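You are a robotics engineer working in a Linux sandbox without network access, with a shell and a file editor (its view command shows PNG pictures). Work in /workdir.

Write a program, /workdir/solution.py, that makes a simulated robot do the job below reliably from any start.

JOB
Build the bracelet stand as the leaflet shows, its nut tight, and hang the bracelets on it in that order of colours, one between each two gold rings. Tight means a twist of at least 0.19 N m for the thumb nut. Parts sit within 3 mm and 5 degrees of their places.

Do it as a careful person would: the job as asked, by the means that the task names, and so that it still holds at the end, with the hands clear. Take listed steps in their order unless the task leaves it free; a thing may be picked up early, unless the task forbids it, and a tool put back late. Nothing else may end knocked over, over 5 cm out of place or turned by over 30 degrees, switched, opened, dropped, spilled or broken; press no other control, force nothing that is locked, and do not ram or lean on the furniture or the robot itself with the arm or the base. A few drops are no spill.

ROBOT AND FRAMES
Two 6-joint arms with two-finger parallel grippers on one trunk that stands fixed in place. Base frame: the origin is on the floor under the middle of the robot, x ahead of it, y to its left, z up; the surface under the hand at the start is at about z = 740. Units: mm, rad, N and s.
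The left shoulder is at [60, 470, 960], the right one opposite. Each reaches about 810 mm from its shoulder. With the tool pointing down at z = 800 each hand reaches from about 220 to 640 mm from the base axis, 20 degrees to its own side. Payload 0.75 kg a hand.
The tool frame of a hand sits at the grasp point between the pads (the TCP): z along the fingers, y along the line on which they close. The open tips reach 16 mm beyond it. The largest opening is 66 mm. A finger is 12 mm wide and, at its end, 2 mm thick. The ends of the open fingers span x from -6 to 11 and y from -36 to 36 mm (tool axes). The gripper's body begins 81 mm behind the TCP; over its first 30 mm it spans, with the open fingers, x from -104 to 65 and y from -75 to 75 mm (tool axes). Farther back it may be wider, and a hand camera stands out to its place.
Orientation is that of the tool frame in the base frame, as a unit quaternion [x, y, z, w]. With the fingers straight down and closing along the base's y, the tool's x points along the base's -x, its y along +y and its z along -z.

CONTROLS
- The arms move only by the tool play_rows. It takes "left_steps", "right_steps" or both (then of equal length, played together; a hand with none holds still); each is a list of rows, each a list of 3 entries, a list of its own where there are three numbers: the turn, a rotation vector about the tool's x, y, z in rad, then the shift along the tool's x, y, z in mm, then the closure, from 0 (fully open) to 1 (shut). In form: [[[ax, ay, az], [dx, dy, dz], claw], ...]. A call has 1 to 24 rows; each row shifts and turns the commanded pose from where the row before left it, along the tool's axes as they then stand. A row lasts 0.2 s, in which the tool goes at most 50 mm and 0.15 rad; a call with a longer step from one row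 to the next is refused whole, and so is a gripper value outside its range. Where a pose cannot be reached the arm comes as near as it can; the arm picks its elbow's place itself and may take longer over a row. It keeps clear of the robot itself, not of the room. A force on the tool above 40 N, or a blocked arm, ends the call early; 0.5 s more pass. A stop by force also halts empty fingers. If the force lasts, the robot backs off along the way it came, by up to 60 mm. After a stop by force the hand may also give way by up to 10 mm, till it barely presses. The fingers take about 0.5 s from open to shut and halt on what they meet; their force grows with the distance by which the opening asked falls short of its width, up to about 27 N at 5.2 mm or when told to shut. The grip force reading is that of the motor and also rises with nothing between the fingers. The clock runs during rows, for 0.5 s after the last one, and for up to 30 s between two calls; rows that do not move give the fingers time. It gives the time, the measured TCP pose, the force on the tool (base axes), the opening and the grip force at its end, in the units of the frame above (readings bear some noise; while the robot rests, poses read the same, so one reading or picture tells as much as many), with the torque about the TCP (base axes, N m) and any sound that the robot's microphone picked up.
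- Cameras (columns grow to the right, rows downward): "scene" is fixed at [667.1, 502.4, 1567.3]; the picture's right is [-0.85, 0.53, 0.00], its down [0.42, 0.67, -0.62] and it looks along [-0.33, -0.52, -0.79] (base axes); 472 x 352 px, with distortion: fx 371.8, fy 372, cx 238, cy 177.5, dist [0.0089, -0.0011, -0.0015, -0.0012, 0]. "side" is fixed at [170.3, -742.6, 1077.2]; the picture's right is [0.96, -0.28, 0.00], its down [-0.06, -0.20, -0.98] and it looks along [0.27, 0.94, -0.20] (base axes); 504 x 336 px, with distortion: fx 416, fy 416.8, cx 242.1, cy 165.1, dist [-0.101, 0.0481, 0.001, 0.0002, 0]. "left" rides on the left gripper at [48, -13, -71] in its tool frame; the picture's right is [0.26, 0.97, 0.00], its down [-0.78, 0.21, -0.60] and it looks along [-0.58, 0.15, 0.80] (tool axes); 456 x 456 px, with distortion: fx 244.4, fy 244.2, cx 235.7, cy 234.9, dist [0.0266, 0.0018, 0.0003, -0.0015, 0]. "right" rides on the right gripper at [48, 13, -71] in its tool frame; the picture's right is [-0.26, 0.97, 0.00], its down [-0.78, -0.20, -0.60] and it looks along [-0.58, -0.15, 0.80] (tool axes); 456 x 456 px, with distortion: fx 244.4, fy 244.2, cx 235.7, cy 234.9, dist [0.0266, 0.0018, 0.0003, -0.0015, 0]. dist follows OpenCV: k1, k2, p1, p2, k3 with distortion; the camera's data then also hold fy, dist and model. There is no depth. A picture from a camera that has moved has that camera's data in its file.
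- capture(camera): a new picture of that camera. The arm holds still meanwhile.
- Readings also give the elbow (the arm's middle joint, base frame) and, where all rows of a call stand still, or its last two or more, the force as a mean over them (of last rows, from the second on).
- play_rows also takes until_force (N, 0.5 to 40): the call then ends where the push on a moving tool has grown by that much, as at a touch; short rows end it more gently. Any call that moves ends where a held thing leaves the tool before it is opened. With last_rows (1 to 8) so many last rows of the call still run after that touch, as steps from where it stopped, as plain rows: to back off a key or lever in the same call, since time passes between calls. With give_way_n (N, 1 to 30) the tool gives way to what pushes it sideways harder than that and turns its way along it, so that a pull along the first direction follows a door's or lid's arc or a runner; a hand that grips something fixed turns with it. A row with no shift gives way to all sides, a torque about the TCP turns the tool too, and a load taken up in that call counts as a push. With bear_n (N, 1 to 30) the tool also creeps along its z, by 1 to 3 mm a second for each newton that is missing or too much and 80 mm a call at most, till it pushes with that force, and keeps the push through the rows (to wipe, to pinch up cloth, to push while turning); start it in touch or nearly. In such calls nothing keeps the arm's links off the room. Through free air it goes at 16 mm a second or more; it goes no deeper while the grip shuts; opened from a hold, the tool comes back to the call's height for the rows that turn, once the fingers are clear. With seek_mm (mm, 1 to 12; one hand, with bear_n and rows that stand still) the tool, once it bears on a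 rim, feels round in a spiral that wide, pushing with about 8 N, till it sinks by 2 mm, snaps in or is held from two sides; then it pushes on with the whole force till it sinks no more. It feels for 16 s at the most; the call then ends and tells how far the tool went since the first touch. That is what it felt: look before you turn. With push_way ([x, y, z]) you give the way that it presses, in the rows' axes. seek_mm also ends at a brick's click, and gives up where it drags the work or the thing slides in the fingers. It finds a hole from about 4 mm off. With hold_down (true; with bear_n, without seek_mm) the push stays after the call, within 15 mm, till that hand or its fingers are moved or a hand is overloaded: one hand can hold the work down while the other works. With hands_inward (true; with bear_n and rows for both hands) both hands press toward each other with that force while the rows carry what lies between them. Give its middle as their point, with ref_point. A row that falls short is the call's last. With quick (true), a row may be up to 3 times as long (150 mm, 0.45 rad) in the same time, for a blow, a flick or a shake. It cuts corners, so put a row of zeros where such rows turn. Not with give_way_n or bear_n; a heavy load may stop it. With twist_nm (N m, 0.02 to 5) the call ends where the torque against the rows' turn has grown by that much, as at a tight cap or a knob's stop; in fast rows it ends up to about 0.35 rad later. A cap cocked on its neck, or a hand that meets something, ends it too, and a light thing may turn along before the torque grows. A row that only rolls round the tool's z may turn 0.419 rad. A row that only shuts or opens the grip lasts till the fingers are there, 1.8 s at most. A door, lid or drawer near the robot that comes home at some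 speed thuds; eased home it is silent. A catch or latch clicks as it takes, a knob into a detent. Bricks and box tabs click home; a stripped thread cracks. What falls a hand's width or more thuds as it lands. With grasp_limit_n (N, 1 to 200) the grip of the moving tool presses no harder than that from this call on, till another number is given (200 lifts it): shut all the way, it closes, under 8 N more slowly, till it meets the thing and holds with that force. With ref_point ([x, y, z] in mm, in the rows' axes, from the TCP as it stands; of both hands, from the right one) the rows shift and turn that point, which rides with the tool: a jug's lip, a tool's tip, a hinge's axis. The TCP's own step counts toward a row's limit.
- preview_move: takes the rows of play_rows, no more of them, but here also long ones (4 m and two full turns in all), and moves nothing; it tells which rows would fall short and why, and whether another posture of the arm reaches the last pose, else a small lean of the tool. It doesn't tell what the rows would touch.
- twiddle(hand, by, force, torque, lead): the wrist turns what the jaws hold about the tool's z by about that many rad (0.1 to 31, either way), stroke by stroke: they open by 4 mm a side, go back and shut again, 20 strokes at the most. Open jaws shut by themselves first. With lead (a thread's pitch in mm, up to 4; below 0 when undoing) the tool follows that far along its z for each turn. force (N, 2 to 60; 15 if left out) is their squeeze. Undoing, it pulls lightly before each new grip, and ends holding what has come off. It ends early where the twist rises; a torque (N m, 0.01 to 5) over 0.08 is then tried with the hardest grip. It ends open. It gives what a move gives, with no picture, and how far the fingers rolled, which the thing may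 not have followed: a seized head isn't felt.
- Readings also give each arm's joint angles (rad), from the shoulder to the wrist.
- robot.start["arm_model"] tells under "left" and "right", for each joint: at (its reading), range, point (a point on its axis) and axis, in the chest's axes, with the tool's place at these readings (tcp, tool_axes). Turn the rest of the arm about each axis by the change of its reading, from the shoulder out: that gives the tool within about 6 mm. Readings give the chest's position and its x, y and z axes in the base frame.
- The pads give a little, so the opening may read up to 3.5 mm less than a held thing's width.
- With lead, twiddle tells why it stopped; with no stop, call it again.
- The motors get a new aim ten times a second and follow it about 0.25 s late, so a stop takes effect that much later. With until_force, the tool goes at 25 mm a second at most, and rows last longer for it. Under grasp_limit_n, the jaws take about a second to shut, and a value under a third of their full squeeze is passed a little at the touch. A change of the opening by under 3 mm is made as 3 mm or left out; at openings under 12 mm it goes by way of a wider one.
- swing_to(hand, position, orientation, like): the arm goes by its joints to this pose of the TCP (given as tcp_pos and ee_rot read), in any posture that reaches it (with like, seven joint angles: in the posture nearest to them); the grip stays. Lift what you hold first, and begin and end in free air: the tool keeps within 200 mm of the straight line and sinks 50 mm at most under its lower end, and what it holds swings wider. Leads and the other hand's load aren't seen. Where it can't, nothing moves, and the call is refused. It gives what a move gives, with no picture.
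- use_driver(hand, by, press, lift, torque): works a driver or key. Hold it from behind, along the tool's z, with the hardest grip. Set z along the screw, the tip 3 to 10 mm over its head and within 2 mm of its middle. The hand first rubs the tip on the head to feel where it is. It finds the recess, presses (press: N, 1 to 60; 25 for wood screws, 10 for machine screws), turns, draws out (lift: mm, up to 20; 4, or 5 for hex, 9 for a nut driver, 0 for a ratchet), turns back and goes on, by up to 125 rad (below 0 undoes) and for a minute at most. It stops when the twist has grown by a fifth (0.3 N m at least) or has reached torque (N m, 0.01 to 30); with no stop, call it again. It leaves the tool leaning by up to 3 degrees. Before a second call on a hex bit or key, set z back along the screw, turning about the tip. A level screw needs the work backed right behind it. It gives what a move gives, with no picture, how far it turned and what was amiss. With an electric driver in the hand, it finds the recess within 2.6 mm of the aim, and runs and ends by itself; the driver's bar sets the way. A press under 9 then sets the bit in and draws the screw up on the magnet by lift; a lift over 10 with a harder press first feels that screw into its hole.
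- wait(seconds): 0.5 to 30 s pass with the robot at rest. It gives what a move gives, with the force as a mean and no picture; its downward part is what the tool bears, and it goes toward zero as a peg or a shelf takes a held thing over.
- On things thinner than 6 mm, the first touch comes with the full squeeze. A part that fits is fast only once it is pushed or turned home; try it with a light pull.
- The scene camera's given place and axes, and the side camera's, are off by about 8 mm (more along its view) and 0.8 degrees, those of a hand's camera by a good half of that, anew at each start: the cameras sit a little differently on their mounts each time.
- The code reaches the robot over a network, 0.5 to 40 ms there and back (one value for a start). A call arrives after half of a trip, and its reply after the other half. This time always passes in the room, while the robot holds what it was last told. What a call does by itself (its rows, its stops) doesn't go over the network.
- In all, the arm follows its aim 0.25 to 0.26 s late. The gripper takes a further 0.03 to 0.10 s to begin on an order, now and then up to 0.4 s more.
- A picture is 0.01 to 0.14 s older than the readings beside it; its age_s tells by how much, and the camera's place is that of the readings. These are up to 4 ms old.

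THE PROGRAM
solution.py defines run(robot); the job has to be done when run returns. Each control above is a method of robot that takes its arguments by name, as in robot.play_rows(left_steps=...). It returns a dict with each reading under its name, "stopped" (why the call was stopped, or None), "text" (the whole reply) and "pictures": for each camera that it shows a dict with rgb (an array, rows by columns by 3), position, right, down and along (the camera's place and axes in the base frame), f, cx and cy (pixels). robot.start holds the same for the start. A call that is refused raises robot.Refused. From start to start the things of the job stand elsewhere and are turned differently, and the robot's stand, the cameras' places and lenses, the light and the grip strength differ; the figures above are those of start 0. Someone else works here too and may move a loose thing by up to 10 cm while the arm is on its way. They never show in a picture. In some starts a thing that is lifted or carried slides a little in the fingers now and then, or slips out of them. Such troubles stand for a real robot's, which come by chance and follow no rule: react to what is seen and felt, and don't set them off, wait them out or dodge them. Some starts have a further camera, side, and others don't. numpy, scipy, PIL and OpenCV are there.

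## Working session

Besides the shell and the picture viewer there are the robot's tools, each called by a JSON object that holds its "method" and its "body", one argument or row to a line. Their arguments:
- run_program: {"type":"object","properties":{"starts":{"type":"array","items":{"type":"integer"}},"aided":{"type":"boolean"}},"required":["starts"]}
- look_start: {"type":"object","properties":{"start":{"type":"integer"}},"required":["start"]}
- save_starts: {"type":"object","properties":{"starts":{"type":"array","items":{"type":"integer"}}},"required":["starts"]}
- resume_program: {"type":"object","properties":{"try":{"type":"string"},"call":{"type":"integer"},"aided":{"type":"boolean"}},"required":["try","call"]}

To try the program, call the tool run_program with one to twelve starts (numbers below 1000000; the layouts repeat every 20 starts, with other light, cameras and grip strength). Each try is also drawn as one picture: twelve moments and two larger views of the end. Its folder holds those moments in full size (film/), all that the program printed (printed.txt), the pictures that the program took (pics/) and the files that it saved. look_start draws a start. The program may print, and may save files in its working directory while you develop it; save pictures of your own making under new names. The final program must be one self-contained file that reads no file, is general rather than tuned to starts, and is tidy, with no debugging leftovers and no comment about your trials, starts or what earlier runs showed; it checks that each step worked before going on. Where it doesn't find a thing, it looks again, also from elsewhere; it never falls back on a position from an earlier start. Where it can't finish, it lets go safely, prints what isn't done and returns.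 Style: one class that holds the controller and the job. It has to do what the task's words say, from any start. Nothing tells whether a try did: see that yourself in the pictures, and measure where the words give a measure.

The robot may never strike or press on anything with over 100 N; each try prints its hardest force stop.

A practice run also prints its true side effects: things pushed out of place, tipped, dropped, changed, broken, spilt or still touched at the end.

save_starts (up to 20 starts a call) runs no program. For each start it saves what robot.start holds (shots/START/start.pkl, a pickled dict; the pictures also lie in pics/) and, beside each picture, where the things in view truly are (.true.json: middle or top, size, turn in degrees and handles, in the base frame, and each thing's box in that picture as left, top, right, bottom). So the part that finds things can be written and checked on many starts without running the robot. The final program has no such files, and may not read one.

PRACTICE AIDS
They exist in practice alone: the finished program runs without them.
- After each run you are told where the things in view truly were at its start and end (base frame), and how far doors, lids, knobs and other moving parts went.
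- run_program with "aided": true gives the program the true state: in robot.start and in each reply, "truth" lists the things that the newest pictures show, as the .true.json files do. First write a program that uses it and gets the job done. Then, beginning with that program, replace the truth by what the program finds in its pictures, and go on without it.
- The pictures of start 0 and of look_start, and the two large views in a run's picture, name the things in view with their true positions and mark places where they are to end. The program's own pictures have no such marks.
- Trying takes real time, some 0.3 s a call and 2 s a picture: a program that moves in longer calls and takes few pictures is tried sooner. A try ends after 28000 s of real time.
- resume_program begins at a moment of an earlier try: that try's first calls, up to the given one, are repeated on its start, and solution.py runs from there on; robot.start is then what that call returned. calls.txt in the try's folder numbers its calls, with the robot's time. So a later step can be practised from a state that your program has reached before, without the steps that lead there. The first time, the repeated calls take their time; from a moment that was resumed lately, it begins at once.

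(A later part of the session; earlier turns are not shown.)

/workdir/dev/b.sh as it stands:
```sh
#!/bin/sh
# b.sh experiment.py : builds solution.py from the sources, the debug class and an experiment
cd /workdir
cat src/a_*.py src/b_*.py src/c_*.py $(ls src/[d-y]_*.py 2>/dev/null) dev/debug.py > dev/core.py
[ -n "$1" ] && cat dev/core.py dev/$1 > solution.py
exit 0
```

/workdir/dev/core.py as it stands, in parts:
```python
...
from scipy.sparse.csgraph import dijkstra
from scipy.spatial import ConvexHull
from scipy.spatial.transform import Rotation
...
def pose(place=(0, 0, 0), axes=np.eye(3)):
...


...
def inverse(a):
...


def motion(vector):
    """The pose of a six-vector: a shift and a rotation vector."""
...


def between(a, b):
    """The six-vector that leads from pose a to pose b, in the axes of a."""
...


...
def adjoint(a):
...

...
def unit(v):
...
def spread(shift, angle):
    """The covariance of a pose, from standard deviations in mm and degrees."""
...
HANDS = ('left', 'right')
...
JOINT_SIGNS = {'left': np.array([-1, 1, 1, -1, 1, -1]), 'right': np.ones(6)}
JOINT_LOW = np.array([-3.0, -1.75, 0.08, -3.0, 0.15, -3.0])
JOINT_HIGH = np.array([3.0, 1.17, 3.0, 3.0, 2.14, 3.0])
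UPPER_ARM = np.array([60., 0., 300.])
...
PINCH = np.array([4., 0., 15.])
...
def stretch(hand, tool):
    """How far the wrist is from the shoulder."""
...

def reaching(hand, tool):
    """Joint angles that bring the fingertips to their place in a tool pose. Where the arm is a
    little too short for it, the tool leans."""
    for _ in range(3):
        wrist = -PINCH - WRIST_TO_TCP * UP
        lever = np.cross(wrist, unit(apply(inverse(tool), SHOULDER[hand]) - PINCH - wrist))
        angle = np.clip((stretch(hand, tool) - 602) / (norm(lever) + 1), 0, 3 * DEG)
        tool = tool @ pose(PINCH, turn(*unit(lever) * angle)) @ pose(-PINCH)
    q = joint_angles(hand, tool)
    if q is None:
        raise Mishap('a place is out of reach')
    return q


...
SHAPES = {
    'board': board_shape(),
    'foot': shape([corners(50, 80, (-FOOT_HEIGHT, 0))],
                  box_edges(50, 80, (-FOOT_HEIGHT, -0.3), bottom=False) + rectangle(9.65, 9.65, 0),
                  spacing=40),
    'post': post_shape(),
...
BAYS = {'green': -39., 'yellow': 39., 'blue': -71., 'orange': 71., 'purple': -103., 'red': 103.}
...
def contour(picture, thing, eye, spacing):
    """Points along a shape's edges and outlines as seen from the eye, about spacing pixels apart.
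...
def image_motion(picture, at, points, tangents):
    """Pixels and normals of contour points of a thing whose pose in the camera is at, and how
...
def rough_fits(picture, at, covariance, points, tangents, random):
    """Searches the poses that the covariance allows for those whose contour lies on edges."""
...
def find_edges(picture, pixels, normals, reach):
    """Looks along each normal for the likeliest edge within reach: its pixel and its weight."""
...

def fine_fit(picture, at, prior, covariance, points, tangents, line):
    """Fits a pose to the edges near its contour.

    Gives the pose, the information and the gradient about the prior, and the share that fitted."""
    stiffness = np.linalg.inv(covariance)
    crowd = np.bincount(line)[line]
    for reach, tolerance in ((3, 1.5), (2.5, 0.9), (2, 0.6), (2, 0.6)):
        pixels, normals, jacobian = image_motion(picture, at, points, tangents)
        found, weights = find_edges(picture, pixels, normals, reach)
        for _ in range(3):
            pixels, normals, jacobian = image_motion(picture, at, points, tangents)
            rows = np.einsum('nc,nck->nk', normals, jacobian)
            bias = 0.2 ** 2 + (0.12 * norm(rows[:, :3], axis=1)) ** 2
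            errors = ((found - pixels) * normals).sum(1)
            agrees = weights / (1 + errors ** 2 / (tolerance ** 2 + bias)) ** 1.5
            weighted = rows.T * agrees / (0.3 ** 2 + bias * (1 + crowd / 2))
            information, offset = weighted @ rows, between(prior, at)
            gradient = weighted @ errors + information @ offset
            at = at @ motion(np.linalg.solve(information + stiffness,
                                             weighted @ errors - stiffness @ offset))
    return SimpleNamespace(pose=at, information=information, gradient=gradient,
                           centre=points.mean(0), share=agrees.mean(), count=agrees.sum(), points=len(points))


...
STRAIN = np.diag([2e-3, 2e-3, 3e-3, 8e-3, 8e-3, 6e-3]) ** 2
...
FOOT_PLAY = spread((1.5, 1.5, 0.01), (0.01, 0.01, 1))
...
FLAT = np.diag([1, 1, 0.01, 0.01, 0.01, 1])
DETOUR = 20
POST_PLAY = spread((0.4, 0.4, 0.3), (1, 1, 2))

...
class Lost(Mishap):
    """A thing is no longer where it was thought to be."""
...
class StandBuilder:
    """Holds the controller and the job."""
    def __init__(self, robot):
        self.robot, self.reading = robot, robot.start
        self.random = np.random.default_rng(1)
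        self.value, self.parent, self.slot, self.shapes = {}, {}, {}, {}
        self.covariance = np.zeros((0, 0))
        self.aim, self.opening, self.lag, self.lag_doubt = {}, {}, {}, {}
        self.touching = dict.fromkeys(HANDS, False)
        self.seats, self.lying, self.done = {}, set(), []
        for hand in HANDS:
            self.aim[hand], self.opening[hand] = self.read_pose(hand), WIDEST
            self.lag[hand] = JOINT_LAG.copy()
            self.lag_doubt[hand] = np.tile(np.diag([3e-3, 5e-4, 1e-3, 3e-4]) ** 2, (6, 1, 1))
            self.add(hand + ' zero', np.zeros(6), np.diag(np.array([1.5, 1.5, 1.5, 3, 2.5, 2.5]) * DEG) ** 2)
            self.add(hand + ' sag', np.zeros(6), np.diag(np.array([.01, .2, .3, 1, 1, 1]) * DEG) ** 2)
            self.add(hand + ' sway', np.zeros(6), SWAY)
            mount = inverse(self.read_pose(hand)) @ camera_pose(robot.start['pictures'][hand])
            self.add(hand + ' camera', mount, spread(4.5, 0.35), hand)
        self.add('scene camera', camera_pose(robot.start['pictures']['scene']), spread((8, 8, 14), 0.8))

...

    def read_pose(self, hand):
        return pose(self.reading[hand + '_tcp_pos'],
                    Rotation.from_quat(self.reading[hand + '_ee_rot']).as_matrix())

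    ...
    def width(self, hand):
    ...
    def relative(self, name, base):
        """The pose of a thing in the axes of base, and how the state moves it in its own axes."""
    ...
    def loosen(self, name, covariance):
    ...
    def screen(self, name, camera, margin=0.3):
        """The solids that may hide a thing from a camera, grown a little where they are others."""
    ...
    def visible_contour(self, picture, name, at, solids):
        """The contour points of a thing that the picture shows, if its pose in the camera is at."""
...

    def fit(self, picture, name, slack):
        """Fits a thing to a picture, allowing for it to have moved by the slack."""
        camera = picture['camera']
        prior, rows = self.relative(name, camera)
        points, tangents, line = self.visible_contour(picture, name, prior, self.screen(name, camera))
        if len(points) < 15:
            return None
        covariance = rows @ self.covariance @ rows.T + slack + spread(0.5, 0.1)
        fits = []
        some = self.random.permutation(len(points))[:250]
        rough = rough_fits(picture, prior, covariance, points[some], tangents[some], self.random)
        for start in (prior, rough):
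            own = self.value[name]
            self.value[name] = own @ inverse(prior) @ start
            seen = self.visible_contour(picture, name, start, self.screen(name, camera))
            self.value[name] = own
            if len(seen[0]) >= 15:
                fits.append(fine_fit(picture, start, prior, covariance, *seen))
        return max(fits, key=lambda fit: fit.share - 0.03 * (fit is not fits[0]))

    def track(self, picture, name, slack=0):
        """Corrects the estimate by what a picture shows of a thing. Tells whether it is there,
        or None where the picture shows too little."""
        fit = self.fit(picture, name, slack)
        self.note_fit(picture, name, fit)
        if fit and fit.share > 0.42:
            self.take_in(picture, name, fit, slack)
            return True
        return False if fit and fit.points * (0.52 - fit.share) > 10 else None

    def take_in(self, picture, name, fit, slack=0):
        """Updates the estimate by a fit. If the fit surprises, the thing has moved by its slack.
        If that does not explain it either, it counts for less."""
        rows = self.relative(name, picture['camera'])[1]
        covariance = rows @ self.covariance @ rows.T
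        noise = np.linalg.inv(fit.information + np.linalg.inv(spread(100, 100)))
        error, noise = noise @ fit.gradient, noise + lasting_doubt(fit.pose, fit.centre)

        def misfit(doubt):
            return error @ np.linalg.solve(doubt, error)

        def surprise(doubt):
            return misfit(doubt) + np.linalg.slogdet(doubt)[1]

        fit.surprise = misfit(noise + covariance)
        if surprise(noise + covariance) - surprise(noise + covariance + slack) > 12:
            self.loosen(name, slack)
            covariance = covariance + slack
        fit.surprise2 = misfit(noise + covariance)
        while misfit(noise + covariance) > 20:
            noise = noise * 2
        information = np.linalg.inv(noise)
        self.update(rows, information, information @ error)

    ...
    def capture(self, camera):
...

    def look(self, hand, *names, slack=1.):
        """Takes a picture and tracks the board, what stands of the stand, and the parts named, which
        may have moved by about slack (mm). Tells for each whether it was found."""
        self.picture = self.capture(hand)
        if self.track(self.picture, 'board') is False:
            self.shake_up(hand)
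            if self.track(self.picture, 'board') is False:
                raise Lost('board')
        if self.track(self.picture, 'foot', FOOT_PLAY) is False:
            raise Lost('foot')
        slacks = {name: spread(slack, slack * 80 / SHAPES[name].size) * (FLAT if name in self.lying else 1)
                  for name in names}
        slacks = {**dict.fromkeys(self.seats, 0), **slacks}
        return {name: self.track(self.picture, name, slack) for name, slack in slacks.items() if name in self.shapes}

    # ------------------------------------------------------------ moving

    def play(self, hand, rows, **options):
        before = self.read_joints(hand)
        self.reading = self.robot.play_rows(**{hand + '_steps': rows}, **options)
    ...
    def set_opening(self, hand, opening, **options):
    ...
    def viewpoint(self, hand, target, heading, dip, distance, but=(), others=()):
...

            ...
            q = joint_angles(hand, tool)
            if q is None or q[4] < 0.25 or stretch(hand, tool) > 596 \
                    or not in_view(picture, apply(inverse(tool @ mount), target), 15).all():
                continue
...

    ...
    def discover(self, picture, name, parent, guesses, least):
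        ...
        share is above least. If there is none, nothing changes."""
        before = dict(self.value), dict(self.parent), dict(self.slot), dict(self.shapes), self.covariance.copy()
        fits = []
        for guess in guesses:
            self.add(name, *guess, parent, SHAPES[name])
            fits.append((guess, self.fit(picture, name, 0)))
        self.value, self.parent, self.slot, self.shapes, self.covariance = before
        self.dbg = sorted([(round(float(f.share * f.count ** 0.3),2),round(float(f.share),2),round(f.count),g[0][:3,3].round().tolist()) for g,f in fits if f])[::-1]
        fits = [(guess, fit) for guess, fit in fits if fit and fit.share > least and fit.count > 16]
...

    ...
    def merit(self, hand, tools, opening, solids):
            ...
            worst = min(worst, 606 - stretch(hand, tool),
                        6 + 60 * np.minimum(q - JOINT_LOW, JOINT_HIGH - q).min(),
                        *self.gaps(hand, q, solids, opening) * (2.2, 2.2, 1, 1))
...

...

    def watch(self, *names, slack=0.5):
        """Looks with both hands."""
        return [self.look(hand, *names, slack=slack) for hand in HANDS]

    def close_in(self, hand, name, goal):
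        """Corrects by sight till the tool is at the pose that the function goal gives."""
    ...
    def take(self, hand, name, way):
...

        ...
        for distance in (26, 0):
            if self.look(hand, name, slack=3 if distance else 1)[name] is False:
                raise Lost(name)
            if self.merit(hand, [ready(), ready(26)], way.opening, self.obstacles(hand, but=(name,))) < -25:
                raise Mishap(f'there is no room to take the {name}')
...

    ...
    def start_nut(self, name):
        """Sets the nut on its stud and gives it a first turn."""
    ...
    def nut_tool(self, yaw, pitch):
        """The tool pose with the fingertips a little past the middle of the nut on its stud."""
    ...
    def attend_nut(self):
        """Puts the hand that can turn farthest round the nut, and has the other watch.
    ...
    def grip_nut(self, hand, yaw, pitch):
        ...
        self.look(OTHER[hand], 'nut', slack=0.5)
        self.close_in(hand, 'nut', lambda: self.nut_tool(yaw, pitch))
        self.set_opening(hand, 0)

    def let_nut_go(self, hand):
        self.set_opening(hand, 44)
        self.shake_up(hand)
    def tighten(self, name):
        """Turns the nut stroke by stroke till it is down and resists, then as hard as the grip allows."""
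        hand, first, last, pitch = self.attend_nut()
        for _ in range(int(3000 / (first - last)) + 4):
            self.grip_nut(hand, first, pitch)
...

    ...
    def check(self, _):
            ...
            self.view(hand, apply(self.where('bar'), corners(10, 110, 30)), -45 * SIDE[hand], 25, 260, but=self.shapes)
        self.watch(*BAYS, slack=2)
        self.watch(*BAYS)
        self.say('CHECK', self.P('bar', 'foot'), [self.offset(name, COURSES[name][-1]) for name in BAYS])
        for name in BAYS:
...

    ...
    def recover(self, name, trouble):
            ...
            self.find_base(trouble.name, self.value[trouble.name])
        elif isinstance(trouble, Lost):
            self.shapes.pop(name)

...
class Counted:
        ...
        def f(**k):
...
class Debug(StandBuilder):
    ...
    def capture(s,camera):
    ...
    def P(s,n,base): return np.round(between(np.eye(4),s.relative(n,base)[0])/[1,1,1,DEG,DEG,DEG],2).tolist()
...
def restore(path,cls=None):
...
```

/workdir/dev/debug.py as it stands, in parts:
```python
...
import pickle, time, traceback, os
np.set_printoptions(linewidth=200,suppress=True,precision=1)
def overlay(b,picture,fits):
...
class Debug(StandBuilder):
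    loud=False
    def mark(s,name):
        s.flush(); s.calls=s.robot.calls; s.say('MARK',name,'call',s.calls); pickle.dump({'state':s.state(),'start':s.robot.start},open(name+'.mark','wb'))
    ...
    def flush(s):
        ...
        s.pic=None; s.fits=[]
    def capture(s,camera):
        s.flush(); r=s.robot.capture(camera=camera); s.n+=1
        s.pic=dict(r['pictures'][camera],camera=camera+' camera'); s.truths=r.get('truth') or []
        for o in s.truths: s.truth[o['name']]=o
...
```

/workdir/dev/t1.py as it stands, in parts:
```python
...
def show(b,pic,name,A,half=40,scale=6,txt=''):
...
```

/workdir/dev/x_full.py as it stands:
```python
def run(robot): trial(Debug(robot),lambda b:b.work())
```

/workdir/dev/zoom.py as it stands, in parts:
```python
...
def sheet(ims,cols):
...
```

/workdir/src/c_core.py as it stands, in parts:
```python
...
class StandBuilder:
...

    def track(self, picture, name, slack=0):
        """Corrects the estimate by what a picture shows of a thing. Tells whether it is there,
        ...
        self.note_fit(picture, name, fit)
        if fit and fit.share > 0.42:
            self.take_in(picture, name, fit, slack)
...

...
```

```bash
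cd /workdir; cp -r src src_034; python - <<'E'
import re
def sub(f,a,b,n=1):
    s=open('src/'+f).read(); assert s.count(a)>=1,(f,a); assert n==0 or s.count(a)==n,(f,a,s.count(a)); open('src/'+f,'w').write(s.replace(a,b))
sub('a_geometry.py',"JOINT_LOW = np.array([-3.0, -1.75, 0.08, -3.0, 0.15, -3.0])\nJOINT_HIGH = np.array([3.0, 1.17, 3.0, 3.0, 2.14, 3.0])",
"JOINT_LOW = np.array([-3.0, -1.78, 0.06, -3.0, 0.12, -3.0])\nJOINT_HIGH = np.array([3.0, 1.21, 3.05, 3.0, 2.17, 3.0])")
sub('a_geometry.py',"def reaching(hand, tool):",'''def spare_angle(q):
    """How far the joints keep from their limits."""
    return np.minimum(q - JOINT_LOW, JOINT_HIGH - q).min()


def reaching(hand, tool):''')
sub('e_hands.py',"6 + 60 * np.minimum(q - JOINT_LOW, JOINT_HIGH - q).min(),","2 + 80 * spare_angle(q),")
sub('c_core.py',"if q is None or q[4] < 0.25 or stretch(hand, tool) > 596","if q is None or q[4] < 0.25 or spare_angle(q) < 0.04 or stretch(hand, tool) > 596")
s=open('src/b_pictures.py').read()
s=s[:s.index('def fine_fit')]+'''def distinctness(pixels, normals, points, line):
    """How much each contour point counts. Lines that fall together in the picture count as one."""
    i, j = KDTree(pixels).query_pairs(4, output_type='ndarray').T
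    close = (abs(((pixels[i] - pixels[j]) * normals[i]).sum(1)) < 2) \\
        & (abs((normals[i] * normals[j]).sum(1)) > 0.9)
    own = (line[i] == line[j]) | (norm(points[i] - points[j], axis=1) < 2.5)
    same, total = (1 + np.bincount(np.r_[i[some], j[some]], minlength=len(pixels))
                   for some in (close & own, close))
    return same / total


def fine_fit(picture, at, prior, covariance, points, tangents, line):
    """Fits a pose to the edges near its contour.

    Gives the pose, the information and the gradient about the prior, and how many points fitted."""
    stiffness = np.linalg.inv(covariance)
    crowd = np.bincount(line)[line]
    for reach, tolerance in ((3, 1.5), (2.5, 0.9), (2, 0.6), (2, 0.6)):
        pixels, normals, jacobian = image_motion(picture, at, points, tangents)
        found, weights = find_edges(picture, pixels, normals, reach)
        counts = distinctness(pixels, normals, points, line)
        for _ in range(3):
            pixels, normals, jacobian = image_motion(picture, at, points, tangents)
            rows = np.einsum('nc,nck->nk', normals, jacobian)
            bias = 0.2 ** 2 + (0.12 * norm(rows[:, :3], axis=1)) ** 2
            errors = ((found - pixels) * normals).sum(1)
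            agrees = counts * weights / (1 + errors ** 2 / (tolerance ** 2 + bias)) ** 1.5
            weighted = rows.T * agrees * counts / (0.3 ** 2 + bias * (1 + crowd / 2))
            information, offset = weighted @ rows, between(prior, at)
            gradient = weighted @ errors + information @ offset
            at = at @ motion(np.linalg.solve(information + stiffness,
                                             weighted @ errors - stiffness @ offset))
    return SimpleNamespace(pose=at, information=information, gradient=gradient,
                           lasting=lasting_doubt(at, points), strain=offset @ stiffness @ offset,
                           share=agrees.sum() / counts.sum(), count=agrees.sum(), points=counts.sum())


def lasting_doubt(at, points):
    """The covariance of what a fit gets wrong however many points it has: above all the distance
    of a thing, which it takes from its size, and the tilt of a small one."""
    centre, size = points.mean(0), norm(points.std(0))
    sight, lever = centre - inverse(at)[:3, 3], adjoint(pose(centre))
    along, tilt = np.outer(unit(sight), unit(sight)), min(3.2 / size, 0.3) ** 2
    doubt = spread(0.12, 0.1)
    doubt[:3, :3] += along * (0.025 * norm(sight)) ** 2
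    doubt[3:, 3:] += (np.eye(3) - 0.93 * along) * tilt ** 2
    return lever @ doubt @ lever.T
'''
open('src/b_pictures.py','w').write(s)
sub('a_geometry.py',"from scipy.spatial import ConvexHull","from scipy.spatial import ConvexHull, KDTree")
s=open('src/c_core.py').read()
a,b=s.index('    def fit(self, picture'),s.index('    def track(self')
s=s[:a]+'''    def fit(self, picture, name, slack, searches=1):
        """Fits a thing to a picture, allowing for it to have moved by the slack."""
        camera, own = picture['camera'], self.value[name]
        prior, rows = self.relative(name, camera)
        points, tangents, line = self.visible_contour(picture, name, prior, self.screen(name, camera))
        if len(points) < 15:
            return None
        covariance = rows @ self.covariance @ rows.T + slack + spread(0.5, 0.1)
        fits = [fine_fit(picture, prior, prior, covariance, points, tangents, line)]
        for search in range(searches):
            if search and fits[0].share > 0.55:
                break
            some = self.random.permutation(len(points))[:250]
            start = rough_fits(picture, prior, covariance, points[some], tangents[some], self.random)
            self.value[name] = own @ inverse(prior) @ start
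            seen = self.visible_contour(picture, name, start, self.screen(name, camera))
            self.value[name] = own
            if len(seen[0]) >= 15:
                fits.append(fine_fit(picture, start, prior, covariance, *seen))
        most = max(fit.points for fit in fits)
        return max(fits, key=lambda fit: (fit.count - 0.3 * fit.points) / most - 0.012 * fit.strain)

'''+s[b:]
s=s.replace("fit = self.fit(picture, name, slack)\n        self.note_fit","fit = self.fit(picture, name, slack, searches=3)\n        self.note_fit")
s=s.replace("noise + lasting_doubt(fit.pose, fit.centre)","noise + fit.lasting")
a,b=s.index('    def look(self, hand'),s.index('    # ------------------------------------------------------------ moving')
s=s[:a]+'''    def leeway(self, name, shift):
        """The covariance of a part's having moved by about shift, in the ways that are open to it."""
        if self.parent[name] in HANDS:
            lever = adjoint(inverse(self.value[name]) @ pose(PINCH))
            return lever @ IN_FINGERS @ lever.T * shift ** 2
        return spread(shift, shift * 80 / SHAPES[name].size) * (FLAT if name in self.lying else 1)

    def look(self, hand, *names, slack=1.):
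        """Takes a picture and tracks the board, what stands of the stand, and the parts named, which
        may have moved by about slack (mm). Tells for each whether it was found.

        If one is missing, it tries again in another order, and allows for more."""
        self.picture, before, tries = self.capture(hand), self.memory(), []
        for order, more in ((1, 0), (-1, 1), (1, 2), (-1, 6)):
            self.recall(before)
            for arm in HANDS:
                self.loosen(arm + ' sway', STRAIN * more)
            slacks = {'board': 0, 'foot': FOOT_PLAY, **dict.fromkeys(self.seats, 0),
                      **{name: self.leeway(name, slack + more) for name in names}}
            found = {name: self.track(self.picture, name, slacks[name]) for name in list(slacks)[::order]}
            tries.append((sum(map(bool, found.values())), found, self.memory()))
            if False not in found.values():
                break
        _, found, best = max(tries, key=itemgetter(0))
        self.recall(best)
        for name in ('board', 'foot'):
            if found[name] is False:
                raise Lost(name)
        return found

'''+s[b:]
s=s.replace('''    def read_pose(self, hand):''','''    def memory(self):
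        return [part.copy() for part in (self.value, self.parent, self.slot, self.shapes, self.covariance)]

    def recall(self, memory):
        self.value, self.parent, self.slot, self.shapes, self.covariance = (part.copy() for part in memory)

    def read_pose(self, hand):''')
s=s.replace("DETOUR = 20\n","IN_FINGERS = spread((1, 0.2, 1), (0.5, 1.5, 0.5))\nDETOUR = 20\n")
open('src/c_core.py','w').write(s)
sub('d_find.py',"""        before = dict(self.value), dict(self.parent), dict(self.slot), dict(self.shapes), self.covariance.copy()
        fits = []
""","        before, fits = self.memory(), []\n")
sub('d_find.py',"        self.value, self.parent, self.slot, self.shapes, self.covariance = before\n","        self.recall(before)\n")
sub('e_hands.py','''    def watch(self, *names, slack=0.5):
        """Looks with both hands."""
        return [self.look(hand, *names, slack=slack) for hand in HANDS]
''','''    def watch(self, name, slack=0.5, hands=HANDS):
        """Looks at a part with each hand. If they can see its place, it has to be there."""
        seen = [self.look(hand, name, slack=slack)[name] for hand in hands]
        if False in seen and True not in seen:
            raise Lost(name)
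''')
sub('e_hands.py',"""            if self.look(hand, name, slack=3 if distance else 1)[name] is False:
                raise Lost(name)
""","""            self.watch(name, 3 if distance else 1, [hand])
""")
sub('f_job.py',"""        self.watch(*BAYS, slack=2)
        self.watch(*BAYS)
""","""        for hand in HANDS:
            self.look(hand, *BAYS, slack=2)
""")
sub('f_job.py',"""        self.close_in(hand, 'nut', lambda: self.nut_tool(yaw, pitch))
        self.set_opening(hand, 0)
""","""        self.close_in(hand, 'nut', lambda: self.nut_tool(yaw, pitch))
        self.set_opening(hand, 0)
        if self.width(hand) < 15:
            raise Lost('nut')
""")
sub('f_job.py',"""        hand, first, last, pitch = self.attend_nut()
        for _ in range(int(3000""","""        if self.parent[name] != 'bar':
            self.start_nut(name)
        hand, first, last, pitch = self.attend_nut()
        for _ in range(int(3000""")
sub('f_job.py',"""    elif isinstance(trouble, Lost):
            self.shapes.pop(name)""","""    elif isinstance(trouble, Lost) and self.parent[name] not in HANDS:
            self.shapes.pop(name, None)""")
E
dev/b.sh x_full.py
cat > dev/t5.py <<'E'
import sys,glob,re,resource
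exec(open('/workdir/dev/core.py').read())
def redo(run,n,slack=None,quiet=False):
    b,pic=restore('/workdir/runs/%s/p%03d.pkl'%(run,n))
    line=[l for l in open('/workdir/runs/%s/log.txt'%run) if re.search(r'pic %d '%n,l)][0]
    if 'scene' in line: return
    names=[m for m in dict.fromkeys(re.findall(r'(\w+):',line)) if m not in ('board','foot',*b.seats) and m in b.shapes]
    b.capture=lambda c:pic; t=time.process_time()
    try: r=StandBuilder.look(b,pic['camera'].split()[0],*names,slack=slack or 1)
    except Lost as e: r={'LOST':str(e)}
    new=' '.join('%s:%.2f/%d/%.0f,%.0f'%(n,f.share,f.count,getattr(f,'surprise',0),getattr(f,'surprise2',0)) for n,f in b.fits if f)
    if not quiet or False in r.values() or 'LOST' in r or len(b.fits)>len(r): print(run,line[11:].strip(),'\n      ->',new,[k for k,v in r.items() if not v and v is not None],'%.2fs'%(time.process_time()-t))
    return b,r,time.process_time()-t
if __name__=='__main__':
    for run,n,s in [('034_start0',80,.5),('034_start0',82,3),('034_start3',98,3),('034_start3',98,2.9),('034_start3',99,.5),('034_start3',100,.5),('034_start3',108,.5),('034_start3',109,.5),('034_start3',110,.5),('034_start3',111,.5),('034_start0',39,1),('034_start0',40,3),('034_start0',41,3),('034_start0',42,3),('034_start0',43,3)]:
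        b,r,_=redo(run,n,s)
        for m in ('sleeve','nut'):
            if b.parent[m] in HANDS: print('      in hand',b.P(m,b.parent[m]))
    print(resource.getrusage(0).ru_maxrss/1000)
E
python dev/t5.py
```

```text
034_start0 pic 80 left  board:0.76/28/14,14 foot:0.27/15/0,0 
      -> board:0.86/39/0,0 foot:0.94/55/5,5 post:0.61/29/1,1 [] 0.19s
034_start0 pic 82 left  board:0.69/27/2,2 foot:0.28/16/0,0 
      -> board:0.69/27/2,2 foot:0.26/14/0,0 post:0.10/7/0,0 post:0.56/37/3,3 foot:0.93/54/2,2 board:0.97/39/0,0 [] 0.70s
034_start3 pic 98 right bar:0.60/113/6,6 post:0.46/10/4,4 nut:0.48/35/470,11 
      -> bar:0.63/82/4,4 post:0.48/8/3,3 nut:0.44/29/17,17 [] 0.55s
      in hand [7.76, 0.13, 12.52, -85.66, -107.45, 37.94]
034_start3 pic 98 right bar:0.60/113/6,6 post:0.46/10/4,4 nut:0.48/35/470,11 
      -> bar:0.63/82/4,4 post:0.48/8/3,3 nut:0.44/29/17,17 [] 0.51s
      in hand [7.76, 0.13, 12.53, -85.75, -107.4, 37.98]
034_start3 pic 99 left  board:0.24/9/0,0 board:0.32/12/0,0 bar:0.64/164/1,1 post:0.43/12/1,1 nut:0.36/22/0,0 
      -> board:0.24/9/0,0 bar:0.62/148/4,4 post:0.43/13/1,1 nut:0.19/12/0,0 nut:0.37/24/0,0 post:0.42/11/0,0 bar:0.64/152/1,1 [] 1.12s
      in hand [9.58, -4.78, 15.88, -83.14, -116.68, 47.11]
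034_start3 pic 100 right bar:0.59/111/2,2 post:0.52/11/3,3 nut:0.34/29/0,0 
      -> bar:0.61/79/1,1 post:0.52/9/3,3 nut:0.37/25/0,0 nut:0.39/27/0,0 post:0.46/8/3,3 bar:0.62/79/0,0 ['nut'] 0.70s
      in hand [9.5, -4.84, 16.09, -83.05, -116.69, 47.09]
034_start3 pic 108 right bar:0.56/105/17,17 nut:0.27/20/0,0 
      -> bar:0.58/77/14,14 nut:0.25/15/0,0 nut:0.28/16/0,0 bar:0.60/79/3,3 bar:0.60/80/2,2 nut:0.30/17/0,0 nut:0.32/19/0,0 bar:0.60/80/2,2 ['nut'] 1.17s
      in hand [9.62, -4.81, 15.53, -83.05, -116.65, 47.14]
034_start3 pic 109 left  board:0.58/54/2,2 foot:0.97/19/1,1 bar:0.62/87/0,0 nut:0.30/17/0,0 
      -> board:0.59/54/2,2 foot:0.97/19/1,1 bar:0.63/62/0,0 nut:0.16/8/0,0 nut:0.30/16/0,0 bar:0.64/61/0,0 foot:0.97/19/0,0 board:0.57/53/2,2 board:0.60/55/2,2 foot:0.97/19/0,0 bar:0.64/63/0,0 nut:0.36/19/0,0 ['nut'] 0.98s
034_start3 pic 110 right bar:0.58/110/3,3 nut:0.04/3/0,0 
      -> bar:0.60/81/2,2 nut:0.04/2/0,0 nut:0.17/9/0,0 bar:0.60/81/1,1 bar:0.61/81/1,1 nut:0.04/2/0,0 nut:0.30/7/0,0 bar:0.61/82/1,1 ['nut'] 1.07s
034_start3 pic 111 left  board:0.58/24/5,5 bar:0.60/162/4,4 nut:0.23/13/0,0 
      -> board:0.58/24/4,4 bar:0.63/152/4,4 nut:0.16/8/0,0 nut:0.28/13/0,0 bar:0.63/155/0,0 board:0.54/23/5,5 board:0.63/25/3,3 bar:0.63/151/2,2 nut:0.17/9/0,0 nut:0.45/17/33,8 post:0.45/9/6,6 bar:0.63/157/2,2 board:0.58/22/3,3 [] 1.45s
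034_start0 pic 39 left  board:0.89/84/1,1 sleeve:0.67/60/1,1 
      -> board:0.90/80/1,1 sleeve:0.67/54/0,0 [] 0.20s
      in hand [8.07, -0.4, 15.95, -161.27, -1.63, 78.48]
034_start0 pic 40 left  board:0.82/181/4,4 foot:0.81/41/1,1 sleeve:0.75/64/754,5 
      -> board:0.83/183/4,4 foot:0.82/40/1,1 sleeve:0.71/53/1,1 [] 0.27s
      in hand [7.9, 0.1, 16.34, 161.56, -1.04, -78.95]
034_start0 pic 41 left  board:0.65/62/3,3 post:0.61/52/3,3 sleeve:0.78/62/20,20 
      -> board:0.67/54/2,2 post:0.60/40/1,1 sleeve:0.62/28/4,4 [] 0.45s
      in hand [10.56, 0.05, 17.74, -153.68, 0.52, 93.58]
034_start0 pic 42 left  board:0.65/62/2,2 post:0.62/53/2,2 sleeve:0.79/62/14,14 
      -> board:0.66/53/1,1 post:0.61/41/0,0 sleeve:0.63/35/7,7 [] 0.24s
      in hand [10.39, 0.0, 18.24, -153.53, 0.47, 93.85]
034_start0 pic 43 right post:0.67/57/6,6 sleeve:0.79/43/338,9 
      -> post:0.70/55/5,5 sleeve:0.78/43/220,11 [] 0.22s
      in hand [8.5, -0.15, 14.34, -161.33, -0.2, 79.79]
173.248
```

```bash
cd /workdir; python - <<'E'
def sub(f,a,b,n=1):
    s=open('src/'+f).read(); assert s.count(a)>=1,(f,a); assert n==0 or s.count(a)==n,(f,a,s.count(a)); open('src/'+f,'w').write(s.replace(a,b))
sub('c_core.py',"def track(self, picture, name, slack=0):","def track(self, picture, name, slack=0, least=0.42):")
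sub('c_core.py',"if fit and fit.share > 0.42:","if fit and fit.share > least:")
sub('c_core.py',"found = {name: self.track(self.picture, name, slacks[name]) for name in list(slacks)[::order]}",
"found = {name: self.track(self.picture, name, slacks[name], 0.42 + more / 60)\n                     for name in list(slacks)[::order]}")
E
dev/b.sh x_full.py
cat > dev/t6.py <<'E'
exec(open('/workdir/dev/t5.py').read().split("if __name__")[0])
T=0
for n in range(int(sys.argv[2]),int(sys.argv[3]),int(sys.argv[4])):
    try: r=redo(sys.argv[1],n,1,True)
    except (KeyError,IndexError) as e: continue
    if r: T+=r[2]
print('cpu',T)
E
(python dev/t6.py 034_start1 8 318 3 > v/r1.txt &  python dev/t6.py 034_start3 8 98 2 > v/r2.txt; python dev/t6.py 034_start16 8 90 2 >> v/r2.txt; wait); cat v/r1.txt v/r2.txt | cut -c1-230
cat > dev/t7.py <<'E'
exec(open('/workdir/dev/t1.py').read().split("if __name__")[0]); exec(open('/workdir/dev/t5.py').read().split("if __name__")[0])
ims=[]
for n in (96,97,98):
    b,r,_=redo('034_start3',n,3); ims.append(show(b,b.picture,'nut',b.relative('nut',b.picture['camera'])[0],half=40 if n==98 else 60,scale=6 if n==98 else 4)); print(b.P('nut','left'),b.P('nut','bar'))
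sheet(ims,3)
E
python dev/t7.py
```

```text
cpu 35.10725444399999
034_start3 pic 58 left  foot:0.88/75/0,0 post:0.51/60/14,14 sleeve:0.61/38/5,5 
      -> foot:0.86/76/0,0 post:0.32/37/0,0 sleeve:0.64/38/3,3 sleeve:0.67/40/4,4 post:0.34/39/0,0 foot:0.84/76/0,0 foot:0.87/75/0,0 post:0.30/35/0,0 sleeve:0.67/40/4,4 sleeve:0.72/43/5,5 post:0.61/70/4,4 foot:0.80/76/8,8 [] 1.90s
cpu 18.338343401000007
cpu 11.568488642
034_start3 pic 96 left  bar:0.57/96/3,3 post:0.40/12/0,0 nut:0.66/48/3,3 
      -> bar:0.57/87/2,2 post:0.39/11/0,0 nut:0.66/47/0,0 [] 0.28s
[8.39, -0.11, 11.29, -84.2, -107.82, 37.59] [4.55, 3.42, 67.55, -0.49, -0.04, 45.65]
034_start3 pic 97 left  bar:0.56/90/0,0 post:0.40/11/0,0 nut:0.66/48/2,2 
      -> bar:0.56/86/1,1 post:0.40/11/0,0 nut:0.66/48/0,0 [] 0.31s
[8.38, -0.12, 11.26, -85.1, -107.56, 37.86] [3.88, 3.54, 67.85, -0.74, -0.57, 46.44]
034_start3 pic 98 right bar:0.60/113/6,6 post:0.46/10/4,4 nut:0.48/35/470,11 
      -> bar:0.63/82/4,4 post:0.48/8/3,3 nut:0.44/29/17,17 [] 0.50s
[7.76, 0.13, 12.52, -85.66, -107.45, 37.94] [6.53, 2.29, 66.6, -0.79, -0.4, 46.77]
```

View /workdir/v/a.png

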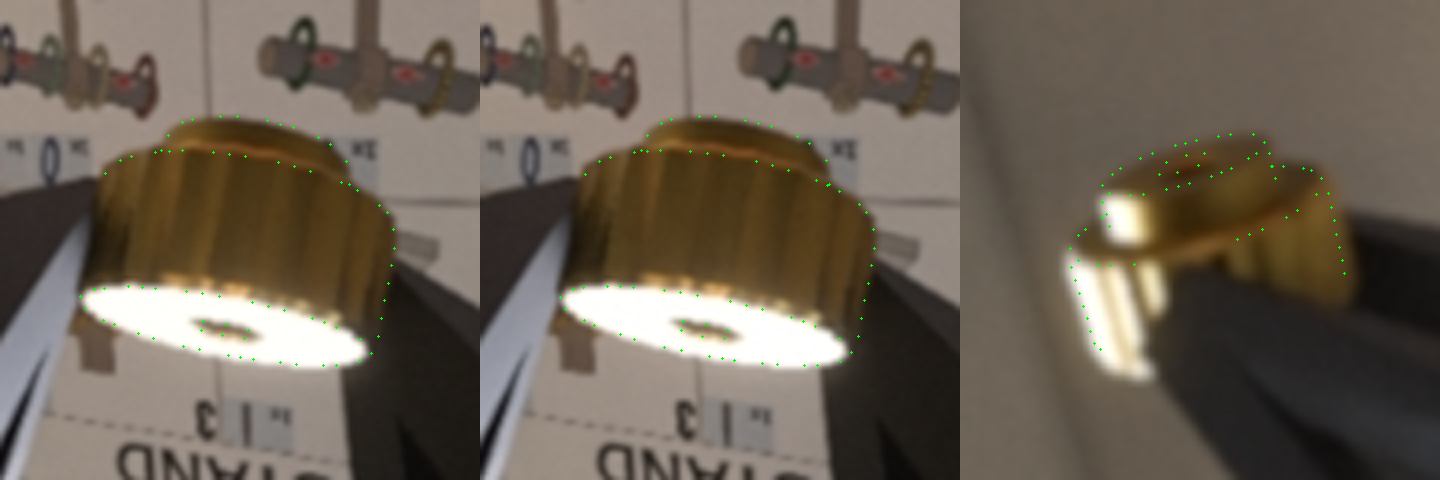

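```bash
cd /workdir; python - <<'E'
s=open('dev/debug.py').read()
s=s.replace("""    def capture(s,camera):
        s.flush();""","""    def capture(s,camera):
        if s.reading['clock']>s.cap or time.time()-T0>s.real: raise TimeoutError('cap')
        s.flush();""").replace("    loud=False\n","    loud=False; cap=1700; real=1900\n").replace("np.set_printoptions","T0=time.time()\nnp.set_printoptions")
open('dev/debug.py','w').write(s)
E
dev/b.sh x_full.py
```

```text
(no output)
```

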